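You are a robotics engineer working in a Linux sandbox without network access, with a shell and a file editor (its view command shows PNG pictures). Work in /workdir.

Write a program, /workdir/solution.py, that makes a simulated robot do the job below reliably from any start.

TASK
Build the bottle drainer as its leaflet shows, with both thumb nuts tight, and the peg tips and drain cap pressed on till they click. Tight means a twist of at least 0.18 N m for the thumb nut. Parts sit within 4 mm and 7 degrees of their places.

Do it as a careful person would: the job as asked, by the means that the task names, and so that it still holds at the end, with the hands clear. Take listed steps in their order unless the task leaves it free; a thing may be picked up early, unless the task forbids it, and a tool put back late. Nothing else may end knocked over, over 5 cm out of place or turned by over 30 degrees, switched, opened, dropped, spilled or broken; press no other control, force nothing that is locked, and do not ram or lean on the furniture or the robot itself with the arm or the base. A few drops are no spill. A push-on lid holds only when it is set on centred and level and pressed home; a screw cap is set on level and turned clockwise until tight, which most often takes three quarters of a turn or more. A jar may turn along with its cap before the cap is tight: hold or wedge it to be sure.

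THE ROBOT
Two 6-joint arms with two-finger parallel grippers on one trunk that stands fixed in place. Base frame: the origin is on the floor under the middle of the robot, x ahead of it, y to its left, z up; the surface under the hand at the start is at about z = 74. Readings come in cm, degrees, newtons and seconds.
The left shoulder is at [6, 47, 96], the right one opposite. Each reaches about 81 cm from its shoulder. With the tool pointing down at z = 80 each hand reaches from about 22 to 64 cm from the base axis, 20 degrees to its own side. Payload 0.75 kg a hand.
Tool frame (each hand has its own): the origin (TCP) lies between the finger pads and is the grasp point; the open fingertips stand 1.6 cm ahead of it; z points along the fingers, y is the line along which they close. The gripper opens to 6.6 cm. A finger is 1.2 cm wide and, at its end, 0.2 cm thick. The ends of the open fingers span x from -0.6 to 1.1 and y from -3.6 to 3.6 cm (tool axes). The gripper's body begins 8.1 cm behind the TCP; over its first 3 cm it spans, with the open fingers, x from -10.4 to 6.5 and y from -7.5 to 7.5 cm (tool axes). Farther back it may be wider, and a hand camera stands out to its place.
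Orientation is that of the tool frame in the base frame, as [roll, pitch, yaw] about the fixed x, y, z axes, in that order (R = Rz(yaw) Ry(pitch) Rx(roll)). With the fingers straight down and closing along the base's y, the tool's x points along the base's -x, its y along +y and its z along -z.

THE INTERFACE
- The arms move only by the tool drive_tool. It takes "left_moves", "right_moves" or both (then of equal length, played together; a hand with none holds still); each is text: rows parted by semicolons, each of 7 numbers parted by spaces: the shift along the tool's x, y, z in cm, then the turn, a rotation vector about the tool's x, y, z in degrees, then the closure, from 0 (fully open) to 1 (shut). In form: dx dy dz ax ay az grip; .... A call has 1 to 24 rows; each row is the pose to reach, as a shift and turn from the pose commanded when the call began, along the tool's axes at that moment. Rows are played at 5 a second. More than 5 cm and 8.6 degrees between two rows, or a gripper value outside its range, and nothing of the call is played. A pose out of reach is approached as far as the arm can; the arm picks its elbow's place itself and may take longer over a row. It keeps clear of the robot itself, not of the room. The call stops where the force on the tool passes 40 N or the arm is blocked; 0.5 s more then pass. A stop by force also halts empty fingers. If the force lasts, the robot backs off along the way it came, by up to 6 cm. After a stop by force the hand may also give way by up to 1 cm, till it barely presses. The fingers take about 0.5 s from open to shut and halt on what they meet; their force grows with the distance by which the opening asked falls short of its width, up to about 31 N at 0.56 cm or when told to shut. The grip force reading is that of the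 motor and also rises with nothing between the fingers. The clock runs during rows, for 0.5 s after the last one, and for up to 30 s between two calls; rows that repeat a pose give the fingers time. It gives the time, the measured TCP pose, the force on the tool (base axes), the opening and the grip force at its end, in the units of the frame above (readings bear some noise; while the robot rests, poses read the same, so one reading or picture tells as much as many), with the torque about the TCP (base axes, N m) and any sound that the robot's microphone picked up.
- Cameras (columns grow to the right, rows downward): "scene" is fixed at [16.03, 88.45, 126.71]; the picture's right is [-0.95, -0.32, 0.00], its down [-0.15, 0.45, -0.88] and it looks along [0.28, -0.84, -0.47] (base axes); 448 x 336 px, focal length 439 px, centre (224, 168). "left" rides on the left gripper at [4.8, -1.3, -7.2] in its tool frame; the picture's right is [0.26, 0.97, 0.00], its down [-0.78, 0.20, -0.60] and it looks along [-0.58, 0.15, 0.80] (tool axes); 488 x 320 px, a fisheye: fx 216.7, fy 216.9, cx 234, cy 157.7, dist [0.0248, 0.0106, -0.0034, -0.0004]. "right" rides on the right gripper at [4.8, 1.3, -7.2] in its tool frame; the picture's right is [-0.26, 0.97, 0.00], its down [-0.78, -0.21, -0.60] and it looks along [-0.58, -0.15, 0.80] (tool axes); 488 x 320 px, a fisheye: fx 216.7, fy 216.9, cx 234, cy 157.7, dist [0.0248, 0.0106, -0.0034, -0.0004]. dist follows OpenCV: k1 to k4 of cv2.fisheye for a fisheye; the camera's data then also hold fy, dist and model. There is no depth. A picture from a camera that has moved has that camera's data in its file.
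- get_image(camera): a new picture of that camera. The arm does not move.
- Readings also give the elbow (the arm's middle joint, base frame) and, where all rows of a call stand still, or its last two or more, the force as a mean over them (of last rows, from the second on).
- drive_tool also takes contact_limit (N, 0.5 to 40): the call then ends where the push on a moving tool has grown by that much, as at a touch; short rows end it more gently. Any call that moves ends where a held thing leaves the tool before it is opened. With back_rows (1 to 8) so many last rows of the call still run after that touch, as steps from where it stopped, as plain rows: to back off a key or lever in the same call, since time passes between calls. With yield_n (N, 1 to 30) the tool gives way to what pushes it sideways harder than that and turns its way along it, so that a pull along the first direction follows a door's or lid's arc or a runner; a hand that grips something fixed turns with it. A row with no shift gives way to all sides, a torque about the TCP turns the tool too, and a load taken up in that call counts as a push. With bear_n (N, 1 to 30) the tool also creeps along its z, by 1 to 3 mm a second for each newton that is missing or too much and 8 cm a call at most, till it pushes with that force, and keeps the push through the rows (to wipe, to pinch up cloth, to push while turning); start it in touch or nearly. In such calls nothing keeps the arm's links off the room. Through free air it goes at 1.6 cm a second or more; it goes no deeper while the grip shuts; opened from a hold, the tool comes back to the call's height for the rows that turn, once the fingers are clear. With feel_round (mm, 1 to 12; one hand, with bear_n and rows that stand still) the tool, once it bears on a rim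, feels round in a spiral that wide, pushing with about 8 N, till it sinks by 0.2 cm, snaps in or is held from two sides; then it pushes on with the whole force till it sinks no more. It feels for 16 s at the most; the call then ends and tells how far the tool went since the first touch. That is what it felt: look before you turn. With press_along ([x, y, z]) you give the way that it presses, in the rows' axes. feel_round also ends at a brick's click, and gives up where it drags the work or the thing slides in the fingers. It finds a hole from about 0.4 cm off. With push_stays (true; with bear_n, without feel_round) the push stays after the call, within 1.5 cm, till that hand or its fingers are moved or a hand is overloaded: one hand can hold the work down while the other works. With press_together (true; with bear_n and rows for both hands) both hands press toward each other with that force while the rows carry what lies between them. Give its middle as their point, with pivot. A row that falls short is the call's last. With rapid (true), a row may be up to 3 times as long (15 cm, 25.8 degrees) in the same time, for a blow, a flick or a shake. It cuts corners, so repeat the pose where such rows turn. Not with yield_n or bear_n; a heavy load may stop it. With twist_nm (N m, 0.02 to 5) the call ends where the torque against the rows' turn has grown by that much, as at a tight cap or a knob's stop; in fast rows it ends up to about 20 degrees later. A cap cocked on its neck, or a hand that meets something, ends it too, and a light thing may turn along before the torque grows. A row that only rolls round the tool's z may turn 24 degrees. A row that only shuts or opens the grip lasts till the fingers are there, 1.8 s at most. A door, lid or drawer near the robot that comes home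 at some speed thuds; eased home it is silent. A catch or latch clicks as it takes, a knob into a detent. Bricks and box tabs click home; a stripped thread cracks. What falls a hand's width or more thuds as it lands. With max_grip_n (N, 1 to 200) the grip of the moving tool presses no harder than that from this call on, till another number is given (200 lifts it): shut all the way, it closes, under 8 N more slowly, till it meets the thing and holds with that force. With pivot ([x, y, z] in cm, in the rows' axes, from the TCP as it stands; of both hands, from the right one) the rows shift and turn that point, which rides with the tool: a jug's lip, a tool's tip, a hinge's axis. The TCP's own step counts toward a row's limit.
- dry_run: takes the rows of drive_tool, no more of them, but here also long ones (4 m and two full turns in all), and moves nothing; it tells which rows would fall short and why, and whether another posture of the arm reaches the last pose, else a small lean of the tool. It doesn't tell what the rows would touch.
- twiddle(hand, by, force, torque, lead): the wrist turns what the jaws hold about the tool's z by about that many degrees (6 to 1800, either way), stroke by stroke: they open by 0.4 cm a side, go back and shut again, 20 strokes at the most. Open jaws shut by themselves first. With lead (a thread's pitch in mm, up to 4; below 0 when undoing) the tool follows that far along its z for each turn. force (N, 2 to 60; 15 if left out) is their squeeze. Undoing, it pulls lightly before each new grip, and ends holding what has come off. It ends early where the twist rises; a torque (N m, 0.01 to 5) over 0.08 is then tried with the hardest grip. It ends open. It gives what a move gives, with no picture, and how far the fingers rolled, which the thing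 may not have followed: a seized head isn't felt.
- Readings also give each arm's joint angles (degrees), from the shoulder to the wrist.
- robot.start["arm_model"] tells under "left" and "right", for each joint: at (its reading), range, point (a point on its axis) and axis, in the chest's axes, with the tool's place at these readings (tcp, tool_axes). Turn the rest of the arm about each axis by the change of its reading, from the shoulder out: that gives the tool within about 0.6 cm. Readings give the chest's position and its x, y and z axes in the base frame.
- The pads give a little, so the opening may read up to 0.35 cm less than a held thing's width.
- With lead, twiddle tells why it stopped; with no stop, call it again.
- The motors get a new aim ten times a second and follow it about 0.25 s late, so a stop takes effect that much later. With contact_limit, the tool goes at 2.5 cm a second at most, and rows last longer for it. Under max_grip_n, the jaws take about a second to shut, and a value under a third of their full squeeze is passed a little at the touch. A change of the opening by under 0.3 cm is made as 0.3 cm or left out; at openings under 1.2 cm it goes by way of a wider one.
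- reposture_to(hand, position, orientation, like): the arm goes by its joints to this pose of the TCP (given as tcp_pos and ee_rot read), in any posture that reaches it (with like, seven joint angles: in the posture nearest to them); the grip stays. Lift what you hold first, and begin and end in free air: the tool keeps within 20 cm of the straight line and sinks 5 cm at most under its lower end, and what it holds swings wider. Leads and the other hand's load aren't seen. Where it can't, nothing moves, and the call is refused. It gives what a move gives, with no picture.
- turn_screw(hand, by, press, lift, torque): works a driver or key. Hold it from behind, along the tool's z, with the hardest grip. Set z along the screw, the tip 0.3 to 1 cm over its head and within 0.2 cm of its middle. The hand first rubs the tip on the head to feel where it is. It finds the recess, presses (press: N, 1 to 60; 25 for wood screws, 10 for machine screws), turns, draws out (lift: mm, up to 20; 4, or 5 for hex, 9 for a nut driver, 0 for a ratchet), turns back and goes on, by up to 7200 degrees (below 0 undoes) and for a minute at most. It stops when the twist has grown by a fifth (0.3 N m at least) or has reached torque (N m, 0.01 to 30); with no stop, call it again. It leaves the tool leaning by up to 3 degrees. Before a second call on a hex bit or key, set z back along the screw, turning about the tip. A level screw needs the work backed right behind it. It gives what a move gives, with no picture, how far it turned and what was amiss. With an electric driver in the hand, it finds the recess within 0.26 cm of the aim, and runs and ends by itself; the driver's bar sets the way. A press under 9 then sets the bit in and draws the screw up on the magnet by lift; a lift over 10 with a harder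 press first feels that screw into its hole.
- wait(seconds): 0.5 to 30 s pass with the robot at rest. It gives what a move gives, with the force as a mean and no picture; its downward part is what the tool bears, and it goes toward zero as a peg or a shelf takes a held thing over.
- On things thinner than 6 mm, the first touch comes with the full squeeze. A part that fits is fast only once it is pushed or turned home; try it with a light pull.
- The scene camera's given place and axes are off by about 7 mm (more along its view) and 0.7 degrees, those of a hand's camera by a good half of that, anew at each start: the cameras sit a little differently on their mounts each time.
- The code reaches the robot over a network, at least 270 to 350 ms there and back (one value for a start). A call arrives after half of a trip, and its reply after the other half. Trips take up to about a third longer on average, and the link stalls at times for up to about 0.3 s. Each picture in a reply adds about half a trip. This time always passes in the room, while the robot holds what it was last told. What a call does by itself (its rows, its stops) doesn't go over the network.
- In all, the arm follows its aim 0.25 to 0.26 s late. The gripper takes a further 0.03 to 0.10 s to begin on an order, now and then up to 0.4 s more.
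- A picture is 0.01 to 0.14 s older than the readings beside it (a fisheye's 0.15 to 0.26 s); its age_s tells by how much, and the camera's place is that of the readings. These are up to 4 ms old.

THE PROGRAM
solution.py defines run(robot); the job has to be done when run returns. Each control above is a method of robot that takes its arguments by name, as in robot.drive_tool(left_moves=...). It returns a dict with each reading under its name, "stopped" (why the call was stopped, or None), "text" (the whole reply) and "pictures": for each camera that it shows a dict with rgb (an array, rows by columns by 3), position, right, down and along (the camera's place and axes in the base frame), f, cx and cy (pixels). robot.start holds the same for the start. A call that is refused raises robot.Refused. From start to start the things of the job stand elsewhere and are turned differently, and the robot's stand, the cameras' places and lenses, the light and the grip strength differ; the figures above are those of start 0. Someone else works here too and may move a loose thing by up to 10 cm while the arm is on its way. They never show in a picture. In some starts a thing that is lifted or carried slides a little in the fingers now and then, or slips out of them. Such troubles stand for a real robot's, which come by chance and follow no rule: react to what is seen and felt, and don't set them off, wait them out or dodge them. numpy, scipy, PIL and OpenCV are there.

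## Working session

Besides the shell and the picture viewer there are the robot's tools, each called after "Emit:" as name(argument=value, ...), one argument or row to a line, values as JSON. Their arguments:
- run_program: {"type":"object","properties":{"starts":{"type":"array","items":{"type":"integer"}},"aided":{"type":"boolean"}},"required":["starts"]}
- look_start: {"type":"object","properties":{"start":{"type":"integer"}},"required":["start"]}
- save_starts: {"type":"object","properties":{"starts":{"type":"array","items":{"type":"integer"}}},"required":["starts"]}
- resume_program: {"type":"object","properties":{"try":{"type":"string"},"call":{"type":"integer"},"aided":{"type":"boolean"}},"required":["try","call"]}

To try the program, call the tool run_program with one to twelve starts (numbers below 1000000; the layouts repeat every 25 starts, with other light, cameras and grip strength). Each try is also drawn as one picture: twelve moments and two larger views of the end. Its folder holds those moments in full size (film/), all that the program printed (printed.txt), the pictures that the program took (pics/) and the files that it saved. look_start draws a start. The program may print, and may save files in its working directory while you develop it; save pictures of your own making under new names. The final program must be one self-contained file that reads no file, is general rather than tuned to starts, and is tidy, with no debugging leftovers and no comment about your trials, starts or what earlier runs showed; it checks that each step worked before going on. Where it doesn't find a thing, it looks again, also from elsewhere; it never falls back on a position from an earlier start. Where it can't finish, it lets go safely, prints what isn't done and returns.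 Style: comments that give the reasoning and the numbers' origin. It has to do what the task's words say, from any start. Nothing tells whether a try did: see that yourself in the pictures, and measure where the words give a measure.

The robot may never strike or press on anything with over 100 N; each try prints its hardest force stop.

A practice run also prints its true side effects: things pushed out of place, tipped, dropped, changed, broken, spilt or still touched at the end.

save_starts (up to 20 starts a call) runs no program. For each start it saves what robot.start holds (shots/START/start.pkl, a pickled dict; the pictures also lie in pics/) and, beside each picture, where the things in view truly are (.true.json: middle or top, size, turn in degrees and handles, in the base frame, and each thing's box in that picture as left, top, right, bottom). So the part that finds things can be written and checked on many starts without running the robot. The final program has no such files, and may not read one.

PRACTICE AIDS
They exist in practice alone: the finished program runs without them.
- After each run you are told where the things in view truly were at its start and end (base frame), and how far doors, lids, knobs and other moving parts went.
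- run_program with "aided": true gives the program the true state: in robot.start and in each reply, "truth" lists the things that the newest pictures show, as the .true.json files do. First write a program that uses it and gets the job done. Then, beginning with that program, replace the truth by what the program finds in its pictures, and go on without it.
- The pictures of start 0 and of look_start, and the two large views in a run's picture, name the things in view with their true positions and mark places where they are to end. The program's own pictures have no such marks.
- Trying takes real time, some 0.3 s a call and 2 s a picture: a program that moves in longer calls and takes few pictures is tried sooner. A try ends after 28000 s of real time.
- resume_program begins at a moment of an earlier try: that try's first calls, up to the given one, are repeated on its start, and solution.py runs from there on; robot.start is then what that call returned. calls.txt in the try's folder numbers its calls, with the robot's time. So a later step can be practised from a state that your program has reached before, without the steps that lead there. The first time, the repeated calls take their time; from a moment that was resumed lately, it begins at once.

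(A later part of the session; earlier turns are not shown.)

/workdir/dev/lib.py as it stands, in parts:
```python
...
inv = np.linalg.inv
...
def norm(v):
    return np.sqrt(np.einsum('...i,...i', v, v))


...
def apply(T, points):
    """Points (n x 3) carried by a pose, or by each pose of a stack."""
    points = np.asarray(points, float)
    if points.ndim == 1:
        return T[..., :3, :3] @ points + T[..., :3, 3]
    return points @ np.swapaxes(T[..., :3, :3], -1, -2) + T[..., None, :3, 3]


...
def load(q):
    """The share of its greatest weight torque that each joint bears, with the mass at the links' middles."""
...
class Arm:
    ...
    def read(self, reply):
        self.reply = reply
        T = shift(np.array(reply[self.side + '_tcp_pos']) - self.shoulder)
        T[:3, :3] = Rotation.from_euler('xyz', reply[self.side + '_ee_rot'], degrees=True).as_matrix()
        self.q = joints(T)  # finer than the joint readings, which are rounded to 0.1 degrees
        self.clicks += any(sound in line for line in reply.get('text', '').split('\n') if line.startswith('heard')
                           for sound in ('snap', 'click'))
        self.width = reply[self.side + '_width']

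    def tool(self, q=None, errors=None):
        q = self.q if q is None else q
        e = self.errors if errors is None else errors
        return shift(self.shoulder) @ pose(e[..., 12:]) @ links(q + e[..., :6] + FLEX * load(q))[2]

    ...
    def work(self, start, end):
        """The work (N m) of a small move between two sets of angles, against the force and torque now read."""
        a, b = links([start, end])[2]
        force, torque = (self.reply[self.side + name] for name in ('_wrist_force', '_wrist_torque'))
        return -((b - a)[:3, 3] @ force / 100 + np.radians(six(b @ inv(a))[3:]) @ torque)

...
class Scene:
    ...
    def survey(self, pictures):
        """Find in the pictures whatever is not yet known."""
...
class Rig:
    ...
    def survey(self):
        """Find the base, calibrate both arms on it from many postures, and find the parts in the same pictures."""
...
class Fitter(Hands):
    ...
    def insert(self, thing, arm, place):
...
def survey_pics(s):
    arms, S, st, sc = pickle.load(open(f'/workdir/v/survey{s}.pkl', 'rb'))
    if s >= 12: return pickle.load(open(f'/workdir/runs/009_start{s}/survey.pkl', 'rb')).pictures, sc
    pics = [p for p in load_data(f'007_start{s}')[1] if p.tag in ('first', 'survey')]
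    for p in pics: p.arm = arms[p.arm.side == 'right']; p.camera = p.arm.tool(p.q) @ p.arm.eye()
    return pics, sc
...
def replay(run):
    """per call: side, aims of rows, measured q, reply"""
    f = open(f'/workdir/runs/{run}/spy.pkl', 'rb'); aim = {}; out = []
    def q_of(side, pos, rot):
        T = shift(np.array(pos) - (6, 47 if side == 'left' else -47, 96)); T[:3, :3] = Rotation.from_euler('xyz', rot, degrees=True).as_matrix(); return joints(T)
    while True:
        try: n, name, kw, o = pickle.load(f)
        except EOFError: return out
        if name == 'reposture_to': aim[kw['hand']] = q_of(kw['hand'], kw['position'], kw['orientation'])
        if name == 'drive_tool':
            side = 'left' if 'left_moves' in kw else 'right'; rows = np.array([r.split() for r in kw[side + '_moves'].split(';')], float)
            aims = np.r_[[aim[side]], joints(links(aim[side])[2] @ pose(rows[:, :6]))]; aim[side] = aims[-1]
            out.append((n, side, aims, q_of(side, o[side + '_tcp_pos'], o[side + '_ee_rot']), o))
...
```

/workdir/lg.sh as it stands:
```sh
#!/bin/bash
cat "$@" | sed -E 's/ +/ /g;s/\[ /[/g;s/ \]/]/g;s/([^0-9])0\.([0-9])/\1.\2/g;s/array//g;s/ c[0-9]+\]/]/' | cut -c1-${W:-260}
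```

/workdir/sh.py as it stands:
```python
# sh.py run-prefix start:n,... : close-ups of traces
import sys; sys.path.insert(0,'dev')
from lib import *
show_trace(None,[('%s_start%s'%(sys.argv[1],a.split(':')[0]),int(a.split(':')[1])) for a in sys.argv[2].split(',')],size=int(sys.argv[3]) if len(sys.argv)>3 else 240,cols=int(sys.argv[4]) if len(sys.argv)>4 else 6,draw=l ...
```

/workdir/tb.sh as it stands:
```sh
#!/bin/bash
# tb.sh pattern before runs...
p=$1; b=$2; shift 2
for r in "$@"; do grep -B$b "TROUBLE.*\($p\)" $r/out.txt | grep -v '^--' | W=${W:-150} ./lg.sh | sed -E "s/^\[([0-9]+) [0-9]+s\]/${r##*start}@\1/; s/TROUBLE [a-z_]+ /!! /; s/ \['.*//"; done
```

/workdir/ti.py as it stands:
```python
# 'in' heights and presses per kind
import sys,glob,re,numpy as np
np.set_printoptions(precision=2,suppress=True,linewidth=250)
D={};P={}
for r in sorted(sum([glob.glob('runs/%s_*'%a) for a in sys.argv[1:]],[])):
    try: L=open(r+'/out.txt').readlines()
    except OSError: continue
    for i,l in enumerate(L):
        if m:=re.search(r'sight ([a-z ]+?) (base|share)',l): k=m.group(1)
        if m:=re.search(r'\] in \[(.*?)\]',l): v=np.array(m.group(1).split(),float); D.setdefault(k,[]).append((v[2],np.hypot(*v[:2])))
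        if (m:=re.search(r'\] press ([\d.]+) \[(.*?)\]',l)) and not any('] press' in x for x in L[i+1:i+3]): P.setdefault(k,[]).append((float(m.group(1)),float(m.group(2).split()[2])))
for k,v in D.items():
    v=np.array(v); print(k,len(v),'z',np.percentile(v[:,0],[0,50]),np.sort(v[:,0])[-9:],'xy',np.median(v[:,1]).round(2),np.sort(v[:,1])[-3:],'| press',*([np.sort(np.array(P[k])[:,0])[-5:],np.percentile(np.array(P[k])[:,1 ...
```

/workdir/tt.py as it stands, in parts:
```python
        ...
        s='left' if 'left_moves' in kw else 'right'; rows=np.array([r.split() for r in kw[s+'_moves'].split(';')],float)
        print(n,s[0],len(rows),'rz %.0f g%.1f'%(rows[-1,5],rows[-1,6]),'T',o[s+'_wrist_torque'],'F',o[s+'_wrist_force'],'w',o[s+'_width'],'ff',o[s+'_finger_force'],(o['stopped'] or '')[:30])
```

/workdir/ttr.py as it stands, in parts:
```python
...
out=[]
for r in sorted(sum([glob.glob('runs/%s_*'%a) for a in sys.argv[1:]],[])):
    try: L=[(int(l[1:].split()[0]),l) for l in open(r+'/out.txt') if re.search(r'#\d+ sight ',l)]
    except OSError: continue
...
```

View /workdir/v/a.png

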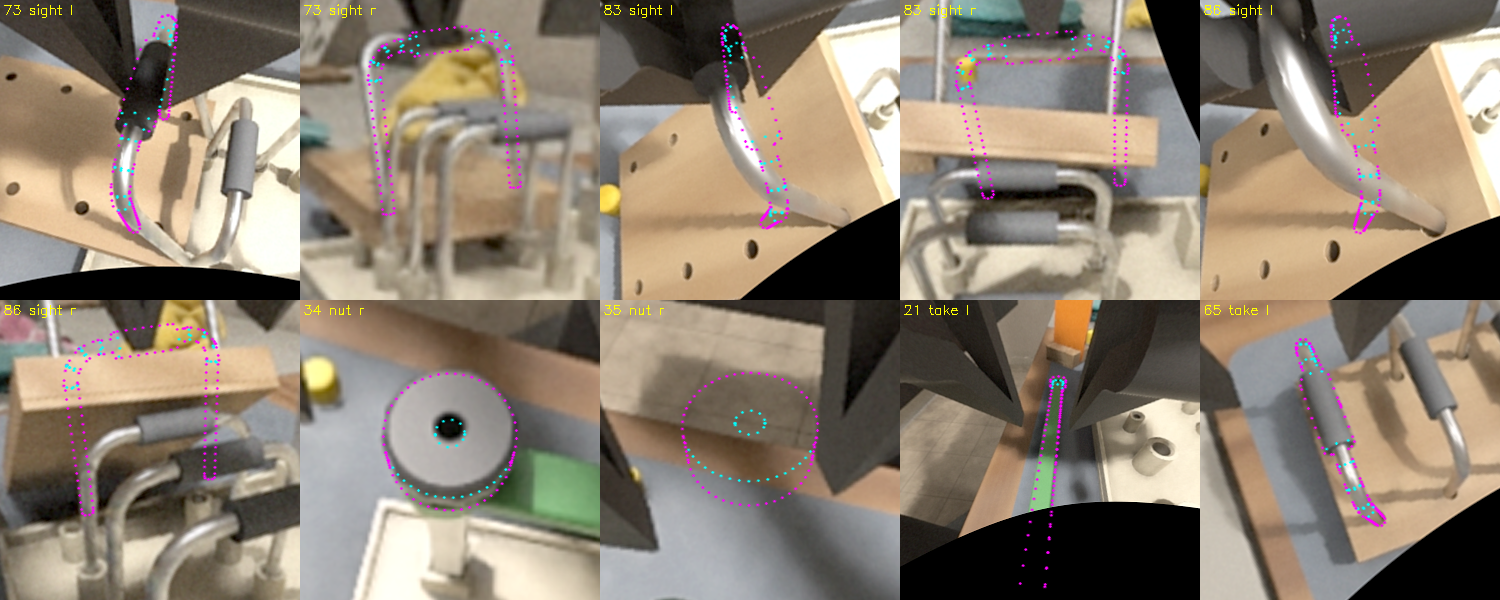

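```bash
cd /workdir; cat > tlift.py <<'E'
import sys,glob,re; sys.path.insert(0,'dev')
from lib import *
name=sys.argv[1]
for r in sorted(sum([glob.glob('runs/%s_*'%a) for a in sys.argv[2:]],[])):
    L=open(r+'/out.txt').readlines(); f=open(r+'/spy.pkl','rb'); R={}
    while True:
        try: n,nm,kw,o=pickle.load(f)
        except Exception: break
        R[n]=(kw,o)
    s=''
    for i,l in enumerate(L):
        if 'take '+name in l and 'gripped' in L[i+1] and '=====' in L[i-1]:
            n=int(L[i+1][1:].split()[0]); side='left' if 'left_moves' in R[n][0] else 'right'
            if n+1 not in R: continue
            a,b=[[t for t in R[m][1].get('truth') or [] if name in t['name']] for m in (n,n+1)]
            if not a or len(a)!=len(b): continue
            p,q=[np.array(R[m][1][side+'_tcp_pos']) for m in (n,n+1)]
            D=np.array([np.array(y['centre'])-x['centre'] for x,y in zip(a,b)]); k=np.argmin([norm((np.array(x['centre'])-p)[:2]) for x in a])
            oth=max([norm(d) for j,d in enumerate(D) if j!=k] or [0])
            s+=' | %s w%.2f t%d>%d e%.1f o%.1f'%(L[i-1].split()[-2],R[n][1][side+'_width'],a[k]['tilt'],b[k]['tilt'],norm(D[k]-(q-p)),oth)
            if 'bar' in name: s+=' w%.2f z%.2f F%.0f ff%.0f'%(R[n+1][1][side+'_width'],p[2],R[n][1][side+'_wrist_force'][2],R[n][1][side+'_finger_force'])
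    if s: print(r[-2:],re.sub(r' w1\.[01]\d','',s) if 'bar' not in name else s)
E
python tlift.py 'saucer hoop' 014 015 016; python tlift.py 'bottle peg' 016;  python tlift.py 'cross bar' 014 015 016 | paste - -; cat > /tmp/a.py <<'E'
import sys; sys.path.insert(0,'dev')
from lib import *
print([(n,o[side+'_tcp_pos']) for n,side,aims,q,o in replay('016_start58') if 436<=n<=460])
E
python /tmp/a.py
```

```text
35  | L10 t9>9 e0.1 o0.0 | L5 t9>9 e0.1 o0.1 | L5 t9>9 e0.1 o0.1 | L16 t8>8 e0.1 o0.0
36  | L0 t8>8 e0.2 o0.0 | L0 t9>9 e0.1 o0.2 | L0 t9>9 e0.2 o0.2 | L0 t9>9 e0.1 o0.0
37  | L5 t9>9 e0.1 o0.1 | L5 t9>9 e0.0 o0.2 | L10 t7>8 e0.1 o0.2 | L21 t9>9 e0.1 o0.0
38  | L5 t9>9 e0.1 o0.2 | L0 t8>8 e0.1 o0.1 | L0 t9>9 e0.1 o0.1 | L0 t9>9 e0.1 o0.0
42  | L5 t9>9 e0.1 o0.2 | L5 t9>9 e0.0 o0.2 | L0 t9>9 e0.1 o0.2 | L30 t8>8 e0.1 o0.0
44  | L5 t8>8 e0.1 o0.0 | L5 t9>9 e0.1 o0.0 | L5 t9>8 e0.1 o0.0 | L30 t8>8 e0.0 o0.0
45  | L5 t8>8 e0.1 o0.2 | L5 t8>9 e0.1 o0.2 | L5 t9>9 e0.1 o0.2 | L16 t9>9 e0.1 o0.0
46  | L38 t9>9 e0.1 o0.1 | L25 t9>9 e0.1 o0.1 | L21 t8>8 e0.1 o0.2 | L18 t8>8 e0.1 o0.0
47  | L5 t8>8 e0.1 o0.1 | L5 t8>6 e0.6 o0.0 | L0 t8>8 e0.1 o0.0 | L10 t10>9 e0.1 o0.0
48  | L25 t9>9 e0.1 o0.1 | L18 t8>8 e0.0 o0.1 | L16 t8>9 e0.1 o0.1 | L10 t9>9 e0.1 o0.0
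50  | L45 w0.90 t6>6 e0.2 o0.0 | L30 t9>9 e0.1 o0.1 | L16 t9>9 e0.1 o0.1 | L16 t9>9 e0.1 o0.0
51  | L5 t9>9 e0.1 o0.1 | L5 t9>9 e0.1 o0.1 | L5 t10>9 e0.2 o0.1 | L16 t8>8 e0.1 o0.0
52  | L5 t8>9 e0.1 o0.0 | L5 t9>9 e0.1 o0.1 | L10 t8>7 e0.2 o0.4 | L29 t9>9 e0.1 o0.0
54  | L10 t10>9 e0.1 o0.3 | L5 t9>9 e0.1 o0.1 | L5 t9>9 e0.1 o0.0 | L18 t8>9 e0.1 o0.0
55  | L5 t8>8 e0.1 o0.1 | L5 t8>8 e0.0 o0.2 | L5 t7>7 e0.1 o0.1 | L21 t9>9 e0.1 o0.0
56  | L10 t9>8 e0.1 o0.1 | L0 t9>9 e0.1 o0.1 | L0 t9>9 e0.1 o0.1 | L0 t9>9 e0.0 o0.0
57  | L10 t9>9 e0.1 o0.2 | L5 t10>9 e0.1 o0.4 | L5 t9>9 e0.1 o0.3 | L10 t8>8 e0.1 o0.0
58  | L75s+R16 w0.49 t9>9 e0.1 o0.0 | L45 t8>8 e0.1 o0.1 | L31 t8>8 e0.1 o0.0 | L30 t9>9 e0.1 o0.0
59  | L10 t9>9 e0.1 o0.1 | L5 t9>9 e0.1 o0.2 | L5 t8>8 e0.1 o0.0 | L16 t8>9 e0.1 o0.0
60  | L10 t9>9 e0.2 o0.1 | L5 t9>9 e0.1 o0.0 | L5 t8>8 e0.1 o0.0 | L16 t9>11 e1.4 o0.0
61  | L0 t8>8 e0.1 o0.0 | L0 t8>8 e0.1 o0.2 | L0 t8>8 e0.1 o0.1 | L0 t9>9 e0.2 o0.0
62  | L5 t9>9 e0.1 o0.1 | L5 t9>9 e0.1 o0.0 | L10 t8>8 e0.1 o0.1 | L18 t9>9 e0.1 o0.0
63  | L5 t9>9 e0.1 o0.1 | L0 t9>9 e0.1 o0.2 | L0 t9>9 e0.1 o0.2 | L5 t9>9 e0.1 o0.0
64  | L5 t9>9 e0.1 o0.1 | L5 t7>8 e0.1 o0.0 | L5 t8>8 e0.1 o0.1 | L15 t9>9 e0.1 o0.0
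65  | L5 t9>9 e0.1 o0.0 | L5 t8>8 e0.1 o0.0 | L5 t9>9 e0.1 o0.4 | L10 t9>12 e1.3 o0.0
66  | L5 t9>9 e0.1 o0.1 | L5 t9>9 e0.1 o0.2 | L0 t9>9 e0.1 o0.1 | L10 t9>8 e0.1 o0.0
67  | L5 t10>11 e1.4 o3.6
68  | L10 t8>9 e0.1 o0.0 | L5 t8>8 e0.1 o0.1 | L5 t8>8 e0.1 o0.2 | L30 t9>9 e0.1 o0.0
57  | R30 t0>0 e0.1 o0.1 | R20 t0>0 e0.1 o0.0 | R20 t0>0 e0.1 o0.1 | R15 t0>0 e0.1 o0.0
58  | R50 t1>1 e0.1 o0.0 | R40 t1>0 e0.1 o0.1 | R40 t0>0 e0.1 o0.0 | R30 t1>1 e0.0 o0.0
59  | R15 t1>0 e0.1 o0.1 | R5 t1>1 e0.1 o0.1 | R5 t0>0 e0.1 o0.0 | R5 t0>0 e0.1 o0.0
60  | R25 t0>0 e0.1 o0.1 | R15 t0>1 e0.1 o0.2 | R15 t1>0 e0.1 o0.1 | R15 t0>0 e0.1 o0.0
61  | R30 t1>1 e0.1 o0.0 | R20 t1>1 e0.1 o0.1 | R20 t0>0 e0.0 o0.0 | R15 t1>0 e0.1 o0.0
62  | R55 t1>1 e0.2 o0.1 | R45 t1>1 e0.1 o0.0 | R45 t1>1 e0.2 o0.0 | R35 t1>0 e0.1 o0.0
63  | R25 t0>0 e0.2 o0.0 | R15 t0>0 e0.2 o0.1 | R15 t0>0 e0.2 o0.0 | R10 t0>0 e0.1 o0.0
64  | R20 t0>1 e0.2 o0.1 | R15 t1>1 e0.1 o0.1 | R15 t0>0 e0.1 o0.0 | R5 t0>0 e0.1 o0.0
65  | R15 t0>0 e0.1 o0.1 | R10 t0>0 e0.1 o0.1 | R10 t1>1 e0.1 o0.0 | R10 t0>1 e0.1 o0.0
66  | R50 t0>0 e0.2 o0.1 | R40 t0>0 e0.1 o0.1 | R35 t0>1 e0.1 o0.1 | R30 t0>1 e0.1 o0.0
68  | R30 t0>1 e0.1 o0.1 | R20 t0>0 e0.1 o0.0 | R20 t0>0 e0.1 o0.0 | R10 t1>1 e0.1 o0.0
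35  | L40 w1.49 t0>0 e0.2 o0.0 w1.49 z75.52 F6 ff26	36  | L5 w1.48 t0>1 e0.2 o0.0 w1.48 z76.12 F4 ff33
37  | L40 w1.49 t0>0 e0.2 o0.0 w1.49 z75.87 F4 ff32	38  | L30 w1.48 t0>0 e0.1 o0.0 w1.58 z75.75 F6 ff30
40  | L30 w1.51 t0>180 e7.0 o0.0 w0.00 z76.23 F6 ff27	41  | L15 w1.49 t0>0 e0.1 o0.0 w1.49 z76.16 F4 ff32
42  | L20 w1.48 t0>0 e0.0 o0.0 w1.48 z76.00 F8 ff32	44  | L35 w1.47 t0>0 e0.4 o0.0 w1.47 z76.99 F6 ff31
45  | L45 w1.49 t0>1 e0.2 o0.0 w1.49 z76.54 F6 ff33	46  | R40 w1.48 t0>1 e0.3 o0.0 w1.48 z75.96 F4 ff26
47  | L35 w1.50 t0>0 e0.2 o0.0 w1.50 z76.16 F4 ff24	48  | R50 w1.50 t0>0 e0.2 o0.0 w1.50 z75.98 F6 ff33
50  | L0 w1.48 t0>0 e0.1 o0.0 w1.48 z75.65 F8 ff28	51  | L45 w1.50 t0>0 e0.1 o0.0 w1.50 z76.26 F6 ff33
52  | R45+L50 w1.49 t0>1 e0.1 o0.0 w1.49 z76.06 F6 ff28	54  | L45 w1.48 t0>0 e0.2 o0.0 w1.48 z75.90 F8 ff24
55  | L35 w1.49 t0>0 e0.2 o0.0 w1.49 z76.53 F6 ff31	56  | L15 w1.48 t0>0 e0.2 o0.0 w1.48 z75.78 F7 ff33
57  | R45 w1.48 t0>1 e0.1 o0.0 w1.48 z76.14 F5 ff33	58  | L10 w1.49 t0>0 e0.1 o0.0 w1.49 z75.68 F6 ff33
59  | R40 w1.50 t0>0 e0.2 o0.0 w1.50 z75.69 F5 ff26	60  | L40 w1.47 t0>1 e0.2 o0.0 w1.47 z75.57 F5 ff31
61  | L25 w1.50 t0>0 e0.3 o0.0 w1.50 z76.63 F5 ff33	62  | L40 w1.49 t0>0 e0.2 o0.0 w1.49 z75.82 F5 ff24
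63  | L30 w1.50 t0>0 e0.1 o0.0 w1.50 z75.79 F0 ff33	64  | L40 w1.48 t0>0 e0.3 o0.0 w1.48 z76.02 F7 ff25
65  | L30 w1.48 t0>0 e0.1 o0.0 w1.48 z76.26 F4 ff33	66  | L20 w1.49 t0>1 e0.1 o0.0 w1.49 z75.83 F4 ff29
67  | L20 w1.49 t0>0 e0.1 o0.0 w1.49 z75.94 F5 ff32	68  | L45 w1.48 t0>0 e0.2 o0.0 w1.48 z76.82 F6 ff26
[(436, [40.35, -10.19, 93.42]), (437, [40.21, -10.22, 92.83]), (438, [40.23, -10.78, 97.92]), (439, [48.3, 36.8, 103.88]), (440, [32.68, 50.54, 105.95]), (441, [40.19, -10.04, 98.41]), (443, [40.47, -10.08, 95.16]), (444, [40.38, -10.1, 93.29]), (445, [40.44, -10.2, 92.72]), (446, [40.5, -10.27, 92.64]), (447, [40.45, -10.27, 92.54]), (448, [40.46, -10.29, 92.54]), (449, [40.41, -10.33, 92.49]), (450, [40.49, -10.2, 92.46]), (451, [40.42, -10.31, 92.45]), (452, [40.29, -10.12, 92.42]), (453, [39.73, -9.94, 92.41]), (454, [39.73, -9.8, 92.41]), (455, [39.66, -9.79, 92.39]), (456, [39.56, -9.49, 92.34]), (457, [39.47, -9.43, 92.37]), (458, [39.68, -9.53, 92.36]), (459, [40.95, -10.91, 93.48]), (460, [40.54, -10.11, 93.71])]
```

```bash
cd /workdir; cat > tslide.py <<'E'
import sys,glob,re; sys.path.insert(0,'dev')
from lib import *
N={}
for r in sorted(sum([glob.glob('runs/%s_*'%a) for a in sys.argv[1:]],[])):
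    try: J=pickle.load(open(r+'/survey.pkl','rb')); R=replay(r[5:])
    except Exception: continue
    A={a.side:a for a in J.arms}; last={}; s=''
    for n,side,aims,q,o in R:
        T=A[side].tool(q); cur=None
        if o[side+'_finger_force']>15 and o[side+'_width']>.2:
            c=[(norm((np.array(t['centre'])-T[:3,3])*(1,1,.3)),i,t) for i,t in enumerate(o.get('truth') or []) if 'base' not in t['name']]
            d,i,t=min(c,key=lambda x:x[0])
            if d<3 or 'bar' in t['name'] and d<7: cur=(t['name'],np.array(t['centre']),T,t['tilt'],o[side+'_width'],o['t'])
        p=last.get(side); last[side]=cur
        if cur and p and p[0]==cur[0] and norm(cur[1]-p[1])>2.5 and (cur[1]-p[1])[2]>-norm(cur[1]-p[1])*.9:
            e=cur[1]-apply(T@inv(p[2]),p[1]); N[cur[0]]=N.get(cur[0],0)+1
            if abs(e[2])>.27 or norm(e)>.6: s+=' | %d %s %s w%.2f>%.2f'%(n,cur[0].split()[-1],str(e.round(1)).replace(' ',','),p[4],cur[4])
    print(r[-2:],re.sub(',+',',',s)) if s else print(r[-2:],end=' ')
print(N)
E
python tslide.py 014 015 016 | cut -c1-400
```

```text
35  | 89 box [,0.2,-0.7,-0.,] w5.12>5.12 | 90 box [,0.,-0.8,-0.,] w5.12>5.12 | 152 post [,0.,-0.7,0.,] w1.11>1.11 | 752 box [,0.,-0.9,-0.2] w5.11>5.11 | 912 hoop [-0.2,0.,-0.3] w1.07>1.07
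36  | 768 hoop [-0.,-0.1,-0.3] w1.06>1.06 | 868 peg [,0.1,0.1,-0.5] w1.06>1.06 | 891 peg [-0.2,-0.,-0.3] w1.06>1.06 | 938 peg [,0.,0.1,-0.3] w1.06>1.06
37  | 792 box [-0.,-0.,0.3] w5.12>5.12 | 807 box [-0.3,0.4,0.3] w5.12>5.12 | 847 box [-0.3,0.5,-0.5] w5.12>5.12 | 888 box [-0.3,0.4,0.2] w5.12>5.12
38  | 834 hoop [,0.5,0.4,-0.,] w1.06>1.06
39 40 41  | 118 tip [,0.1,-0.7,0.1] w1.70>1.70 | 269 post [,0.,-0.7,0.,] w1.08>1.08 | 278 post [,0.5,-0.8,0.,] w1.11>1.11
42  | 158 post [,0.3,-0.5,0.2] w1.10>1.10 | 159 post [,0.4,-0.5,-0.1] w1.10>1.10 | 168 post [,0.6,-0.4,-0.1] w1.10>1.10 | 186 post [,0.1,-0.1,0.5] w1.10>1.10 | 216 post [,0.1,-0.1,0.5] w1.10>1.10 | 228 post [,0.4,0.5,-0.4] w1.10>1.08 | 281 bar [0.4,0.8,0.1] w1.48>1.48 | 282 bar [,0.3,0.8,-0.2] w1.48>1.48 | 772 divider [,0.2,0.6,-0.1] w0.29>0.29 | 928 peg [,0.3,-0.5,0.1] w1.06>1.06
43 44  | 135 post [-0.7,0.,-0.2] w1.10>1.10 | 157 post [-0.8,0.1,0.2] w1.10>1.10 | 167 post [-0.5,0.,0.3] w1.10>1.10 | 576 box [-0.7,-0.3,0.2] w5.10>5.10 | 577 box [-0.8,-0.3,-0.2] w5.10>5.10 | 636 divider [,0.2,-0.7,0.,] w0.29>0.29 | 637 divider [,0.3,-0.7,0.3] w0.29>0.29 | 754 peg [-0.7,0.,-0.1] w1.06>1.06 | 779 peg [-0.7,-0.,0.,] w1.06>1.06 | 806 peg [-0.7,-0.,0.,] w1.06>1.06 | 817 peg [,0.,-0.
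45  | 982 hoop [,0.,0.,-0.5] w1.06>1.06
46  | 154 post [,1.4,-1.,0.1] w1.10>1.10 | 162 post [,0.5,-0.2,-0.2] w1.10>1.10 | 181 post [-0.1,-0.3,0.6] w1.10>1.10 | 191 post [,0.6,0.2,-0.3] w1.10>1.10 | 215 post [-0.1,-0.3,0.6] w1.10>1.10 | 225 post [,0.5,0.2,-0.3] w1.10>1.10 | 884 box [,0.5,1.2,-0.3] w5.10>5.10 | 910 divider [0.8,0.2,0.7] w0.29>0.29 | 911 divider [1.1,0.1,0.5] w0.29>0.29 | 912 divider [,1.3,-0.,0.5] w0.29>0.29 | 917 divider
47  | 132 post [-0.8,0.8,-0.1] w1.10>1.10 | 140 post [-0.9,0.7,-0.1] w1.10>1.10 | 747 box [-0.9,0.6,0.8] w5.12>5.12 | 748 box [-0.7,0.7,0.,] w5.12>5.12 | 776 divider [-0.9,-0.9,0.3] w0.31>0.31 | 777 divider [-0.5,-0.8,0.1] w0.31>0.31 | 819 hoop [-0.,0.2,-0.5] w1.07>1.07 | 885 peg [-0.5,0.7,0.,] w1.07>1.07 | 909 peg [-0.8,0.6,0.,] w1.07>1.07 | 1060 tip [-0.9,0.8,0.,] w1.72>1.72 | 1067 tip [-0.2,0.7
48  | 127 post [-0.8,0.2,0.1] w1.09>1.09 | 801 box [-0.8,-0.1,-0.1] w5.10>5.10 | 802 box [-0.7,-0.3,-0.4] w5.10>5.10 | 823 divider [-0.6,-0.,-0.3] w0.27>0.27 | 824 divider [-0.8,-0.,-0.,] w0.27>0.27 | 832 divider [-0.1,-0.7,-0.1] w0.27>0.27 | 943 peg [-0.7,0.3,0.1] w1.05>1.05 | 1013 peg [-0.5,0.4,0.,] w1.05>1.05
49 50  | 199 post [-0.6,0.5,0.1] w1.09>1.09 | 624 box [-0.7,-0.3,0.1] w5.11>5.11 | 765 peg [-0.4,0.5,0.2] w1.05>1.05 | 860 peg [-0.7,0.5,0.1] w1.05>1.05 | 894 tip [-0.3,0.6,0.1] w1.68>1.68
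51  | 766 box [-0.2,0.4,0.3] w5.11>5.11 | 1019 tip [-0.,0.1,-0.3] w1.75>1.73
52  | 182 post [,0.1,-0.6,-0.,] w1.10>1.10 | 908 divider [0.1,0.2,0.3] w0.29>0.29
53 54  | 176 post [-1.2,0.3,-0.1] w1.12>1.12 | 811 box [-0.6,-0.3,-0.3] w5.11>5.11 | 820 box [-0.,-0.6,-0.,] w5.11>5.11 | 842 divider [-0.6,-0.5,-0.2] w0.29>0.29 | 843 divider [-0.9,-0.3,0.,] w0.29>0.29 | 851 divider [-0.1,-0.8,-0.1] w0.29>0.29 | 959 peg [-0.7,0.3,-0.1] w1.08>1.08 | 984 peg [-0.8,0.4,0.,] w1.08>1.08 | 1079 tip [-0.5,-0.9,0.1] w1.73>1.73
55  | 846 divider [-0.2,0.8,-0.2] w0.30>0.30 | 1117 tip [0.4,0.1,0.3] w1.73>1.76
56 57  | 123 post [,0.1,0.2,-1.6] w1.10>1.10
58  | 802 hoop [-0.2,0.7,0.3] w1.05>1.05 | 832 hoop [-0.6,-0.1,0.1] w1.05>1.05
59  | 739 box [,0.4,-0.8,-0.1] w5.11>5.11 | 740 box [,0.1,-0.9,-0.,] w5.11>5.11 | 762 divider [,0.3,-0.7,0.1] w0.29>0.29 | 763 divider [,0.1,-0.6,0.4] w0.29>0.29
60  | 89 box [,0.2,-0.7,0.,] w5.11>5.11 | 90 box [,0.1,-0.7,0.,] w5.11>5.11 | 153 post [,0.1,-0.7,0.,] w1.08>1.08 | 738 box [,0.,-0.8,-0.1] w5.11>5.11 | 862 hoop [-0.2,-1.4,-0.2] w1.05>1.05 | 863 hoop [-0.6,-0.2,0.3] w1.05>1.08
61  | 100 tip [,0.2,-0.6,-0.,] w1.71>1.71
62  | 872 divider [-0.6,-0.4,0.2] w0.29>0.29
63  | 729 divider [,0.3,-0.1,-0.3] w0.29>0.29 | 795 hoop [,0.5,0.5,-0.3] w1.06>1.06
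64  | 159 post [-0.2,-0.6,0.1] w1.11>1.11 | 168 post [,0.2,-1.,0.1] w1.11>1.11 | 715 box [0.6,0.2,0.1] w5.11>5.11 | 746 divider [-0.1,-0.6,-0.2] w0.30>0.30 | 747 divider [,0.3,-1.,-0.3] w0.30>0.30 | 905 peg [,0.8,-0.,0.,] w1.07>1.07 | 971 tip [-0.3,-0.7,0.1] w1.74>1.74
65  | 802 hoop [,0.1,-1.4,-0.1] w1.06>1.06
66  | 100 tip [,0.5,0.5,-0.,] w1.71>1.71 | 168 post [,0.1,-0.7,0.,] w1.08>1.08 | 177 post [,0.4,-0.8,-0.1] w1.12>1.12 | 229 post [,0.2,-0.6,-0.2] w1.08>1.08 | 255 bar [,0.8,0.3,-0.1] w1.49>1.49 | 256 bar [,0.7,0.3,-0.3] w1.49>1.49 | 769 box [0.4,0.5,0.1] w5.12>5.12 | 791 divider [,1.,0.5,-0.1] w0.28>0.28 | 792 divider [0.6,0.6,0.,] w0.28>0.28 | 881 hoop [,0.6,-0.9,-0.2] w1.05>1.05 | 882 hoop [,0.4
67  | 159 post [,0.5,-0.5,0.2] w1.09>1.09 | 160 post [,0.4,-0.5,-0.2] w1.09>1.09 | 169 post [,0.6,-0.3,-0.2] w1.09>1.09 | 848 divider [,0.4,0.7,-0.3] w0.26>0.26 | 849 divider [0.2,0.6,0.,] w0.26>0.26 | 870 hoop [,0.1,1.4,-0.1] w1.06>1.06
68  | 139 tip [-0.5,-0.4,-0.3] w1.69>1.69 | 158 post [-0.4,0.6,0.,] w1.10>1.10 | 803 box [-0.4,0.6,-0.2] w5.11>5.11 | 834 divider [-0.7,0.7,-0.4] w0.29>0.29 | 835 divider [-0.6,0.5,-0.5] w0.29>0.29 | 1088 tip [-0.5,0.7,0.1] w1.73>1.73 | 1108 tip [-0.7,0.7,0.1] w1.69>1.69
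{'cutlery box': 167, 'square post': 200, 'cross bar': 62, 'cutlery divider': 90, 'saucer hoop': 221, 'bottle peg': 260, 'peg tip': 150}
```

```bash
cd /workdir; W=150 ./tb.sh "tip did not" 12 runs/016_start60 | head -14; python ti.py 016; grep -h "sunk" runs/016_*/out.txt | sed -E 's/.*\] ([0-9.]+) \[(.*)\]/\1 \2/' | awk '{printf "%.2f/%.1f ", $1, sqrt($2*$2+$3*$3)}'; N=$(grep -m1 "sight peg tip" runs/016_start60/out.txt | sed -E 's/.*#([0-9]+) .*/\1/'); python sh.py 016 60:$N,60:$((N+1)),63:63 250 6
```

```text
60@1182 ===== peg tip L20 1.34
60@1185 #117 take peg tip base [-100] share .91 off [.06 .01 0. 0. -0. 0.]
60@1188 gripped 1.71 [.16 .41 .07]
60@1196 #118 sight peg tip base [61, 56] .59:.11 .79:.05 2 share .49 unsure .055 off [.11 .01 .1 -.07 1.71 0.]
60@1199 in [.17 -.31 .9] entry 1.10 [.02 -.08 .14] [-.04 -.06 .33]
60@1203 held [.48 .56 .56]
60@1203 #119 sight peg tip base [54, 53] .56:.12 .77:.08 2 share .48 unsure .054 off [-.33 .11 .29 -.22 .9 .02]
60@1206 in [.33 -.52 1.18] entry 1.10 [.03 .21 .15] [.05 -.14 .75]
60@1210 #120 sight peg tip base [43, 57] .57:.17 .78:.09 2 share .49 unsure .055 off [.11 -.14 .07 -.13 -.5 0.]
60@1213 in [.24 -.37 1.24] entry 1.10 [.03 .14 .22] [-.05 .11 .24]
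60@1217 #121 sight peg tip base [53, 55] .56:.08 .79:.01 2 share .46 unsure .055 off [-.04 .02 -0. -.08 -.73 -0.]
60@1220 in [.26 -.39 1.26] entry 1.10 [-.08 .11 .19] [.02 -.08 .34]
60@1221 !! the peg tip did not enter its seat
60@1233 ===== peg tip L20 1.13
drain cap 13 z [0.17 0.26] [0.22 0.22 0.26 0.27 0.35 0.51 0.58 0.83 0.91] xy 0.06 [0.13 0.19 0.21] | press [ 8. 12. 12. 12. 12.] [0.02 0.08 0.13]
square post 42 z [1.76 2.45] [3.08 3.11 3.11 3.14 3.15 3.17 3.21 3.24 3.43] xy 0.17 [0.52 0.61 0.75] | press [14. 14. 14. 14. 14.] [-0.47 -0.1   2.46]
cross bar 12 z [0.24 0.87] [0.7  0.83 0.83 0.91 0.94 0.94 0.99 1.07 1.91] xy 0.08 [0.11 0.11 0.28] | press [7. 7. 7. 7. 7.] [-0.27 -0.1   0.08]
thumb nut 24 z [0.36 0.58] [0.6  0.6  0.6  0.6  0.62 0.63 0.65 0.66 0.68] xy 0.19 [0.31 0.33 0.46] | press
cutlery box 13 z [-0.05  0.27] [0.17 0.23 0.27 0.28 0.29 0.31 0.33 0.39 0.99] xy 0.09 [0.15 0.17 0.27] | press [ 7.  7.  7.  7. 14.] [-0.37 -0.17  0.58]
divider 12 z [5.02 5.59] [5.54 5.57 5.59 5.59 5.71 5.75 5.78 5.8  6.22] xy 0.09 [0.14 0.14 0.16] | press [ 7.  7.  7.  7. 14.] [-0.32 -0.12  0.39]
saucer hoop 49 z [0.27 0.5 ] [0.84 0.85 0.9  1.28 1.49 1.6  1.78 1.83 2.1 ] xy 0.11 [1.11 1.24 1.26] | press [7. 7. 7. 7. 7.] [-1.18 -0.3   0.09]
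bottle peg 55 z [0.89 1.38] [1.78 1.78 1.86 1.9  1.93 2.31 2.38 2.48 2.77] xy 0.1 [0.64 0.65 0.79] | press [ 7.  7. 14. 14. 14.] [-1.4  -0.07  1.81]
peg tip 49 z [0.26 0.53] [0.65 0.9  1.01 1.12 1.18 1.24 1.24 1.26 1.33] xy 0.19 [0.47 0.57 0.62] | press [12. 12. 12. 12. 12.] [-0.47 -0.28 -0.05]
0.75/0.1 0.82/0.1 0.68/0.8 0.72/0.3 0.72/1.0 0.70/0.4 0.81/0.0 0.82/0.0 0.71/0.2 0.76/0.1 0.81/0.1 0.67/1.2 0.72/0.3 0.83/0.4 0.73/0.1 0.73/0.2 0.64/0.2 0.75/0.3 0.71/0.6 0.75/0.1 0.77/0.2 0.70/0.2 0.71/0.3 0.70/0.4 0.82/0.3 0.82/0.0 0.71/0.2 0.67/0.5 0.58/0.2 0.82/0.1 0.68/0.4 0.59/0.4 0.75/0.3 0.76/0.4 0.73/0.1 0.74/0.7 0.76/1.3 0.75/0.9 0.85/0.1 0.77/0.1 0.64/0.4 0.69/0.2 0.72/0.4 0.63/0.7 0.68/0.2 0.88/0.2 0.82/0.3 0.79/0.2 0.64/0.2 0.69/0.6 0.88/0.1 0.79/0.2 0.77/0.2 0.77/0.2 0.55/0.3 0.73/0.2 0.80/0.2 0.67/0.2 0.67/0.6 0.71/0.2 0.54/0.3 0.72/0.8 0.80/0.2 0.71/0.1 0.76/0.1 0.77/0.3 0.68/0.3 0.70/0.2 0.72/0.3 0.70/0.3 
```

View /workdir/v/a.png

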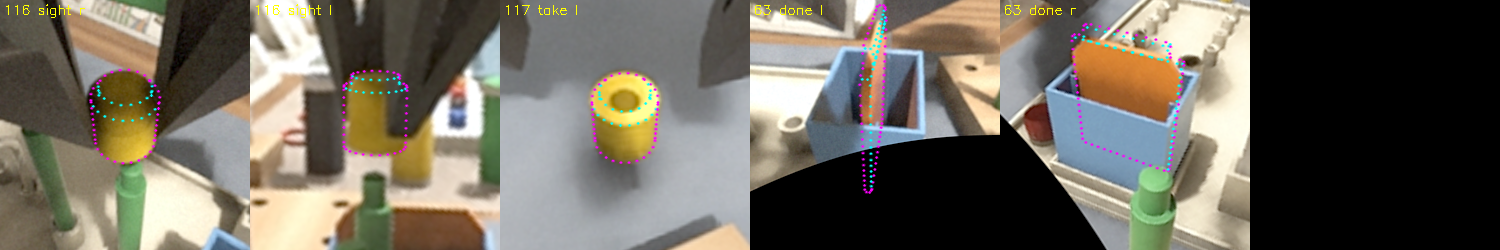

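```bash
cd /workdir && wc -l src/*.py dev/*.py && cat build.py && cat ed.py && cat solution.py
```

```text
    94 src/a_geom.py
   246 src/b_arm.py
   221 src/c_base.py
   110 src/d_shapes.py
    38 src/e_parts.py
   163 src/f_see.py
   193 src/g_scene.py
   225 src/h_rig.py
   216 src/i_plan.py
   153 src/j_hands.py
   265 src/k_fit.py
   145 src/l_job.py
    74 dev/b0.py
   134 dev/dbg.py
    66 dev/e1.py
    49 dev/e2.py
    13 dev/e3.py
    35 dev/e4.py
    45 dev/e5.py
     9 dev/e6.py
    14 dev/e7.py
    71 dev/k0.py
  2229 dev/lib.py
    25 dev/v0.py
  4833 total
import glob,sys
src='\n\n'.join(open(f).read() for f in sorted(glob.glob('/workdir/src/*.py')))
open('/workdir/dev/lib.py','w').write("import os\nos.environ['OPENBLAS_NUM_THREADS']='1'\n"+src+'\n\n'+open('/workdir/dev/dbg.py').read())
if len(sys.argv)>1:
    open('/workdir/solution.py','w').write(src if sys.argv[1]=='final' else "import sys; sys.path.insert(0,'/workdir/dev')\nfrom lib import *\nimport lib\n"+open('/workdir/dev/'+sys.argv[1]+'.py').read())
def sub(f, a, b, n=1):
    f='/workdir/'+(f if '/' in f else __import__('glob').glob('/workdir/src/%s_*.py'%f)[0][9:]); s=open(f).read()
    assert s.count(a)>=1 and (n==0 or s.count(a)==n), (f,a,s.count(a)); open(f,'w').write(s.replace(a,b))
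def redef(f, name, text):
    """replace a function or method"""
    import ast,glob
    f=glob.glob('/workdir/src/%s_*.py'%f)[0]; s=open(f).read(); L=s.split('\n')
    n,=[n for n in ast.walk(ast.parse(s)) if isinstance(n,(ast.FunctionDef,ast.ClassDef)) and n.name==name]
    a=min([n.lineno]+[d.lineno for d in n.decorator_list])
    open(f,'w').write('\n'.join(L[:a-1]+(text.strip('\n').split('\n') if text else [])+L[n.end_lineno+(not text):]))
import sys; sys.path.insert(0,'/workdir/dev')
from lib import *
import lib
import traceback
def run(robot):
    robot,start=begin(robot); t0=time.time(); watch(robot.start)
    try:
        if start<24: J=resume(Job,robot,start)
        else: J=Job(robot); J.survey(); keep(J,'survey.pkl'); say('surveyed',len(J.scene.things)); del J.pictures
        J.build(); say('DONE',J.undone)
    except Exception: say(traceback.format_exc()[-700:])
    print(len(J.scene.built()),'T %.0f cpu %.0f mem %d'%(time.time()-t0,time.process_time(),__import__('resource').getrusage(0).ru_maxrss//1024))
```

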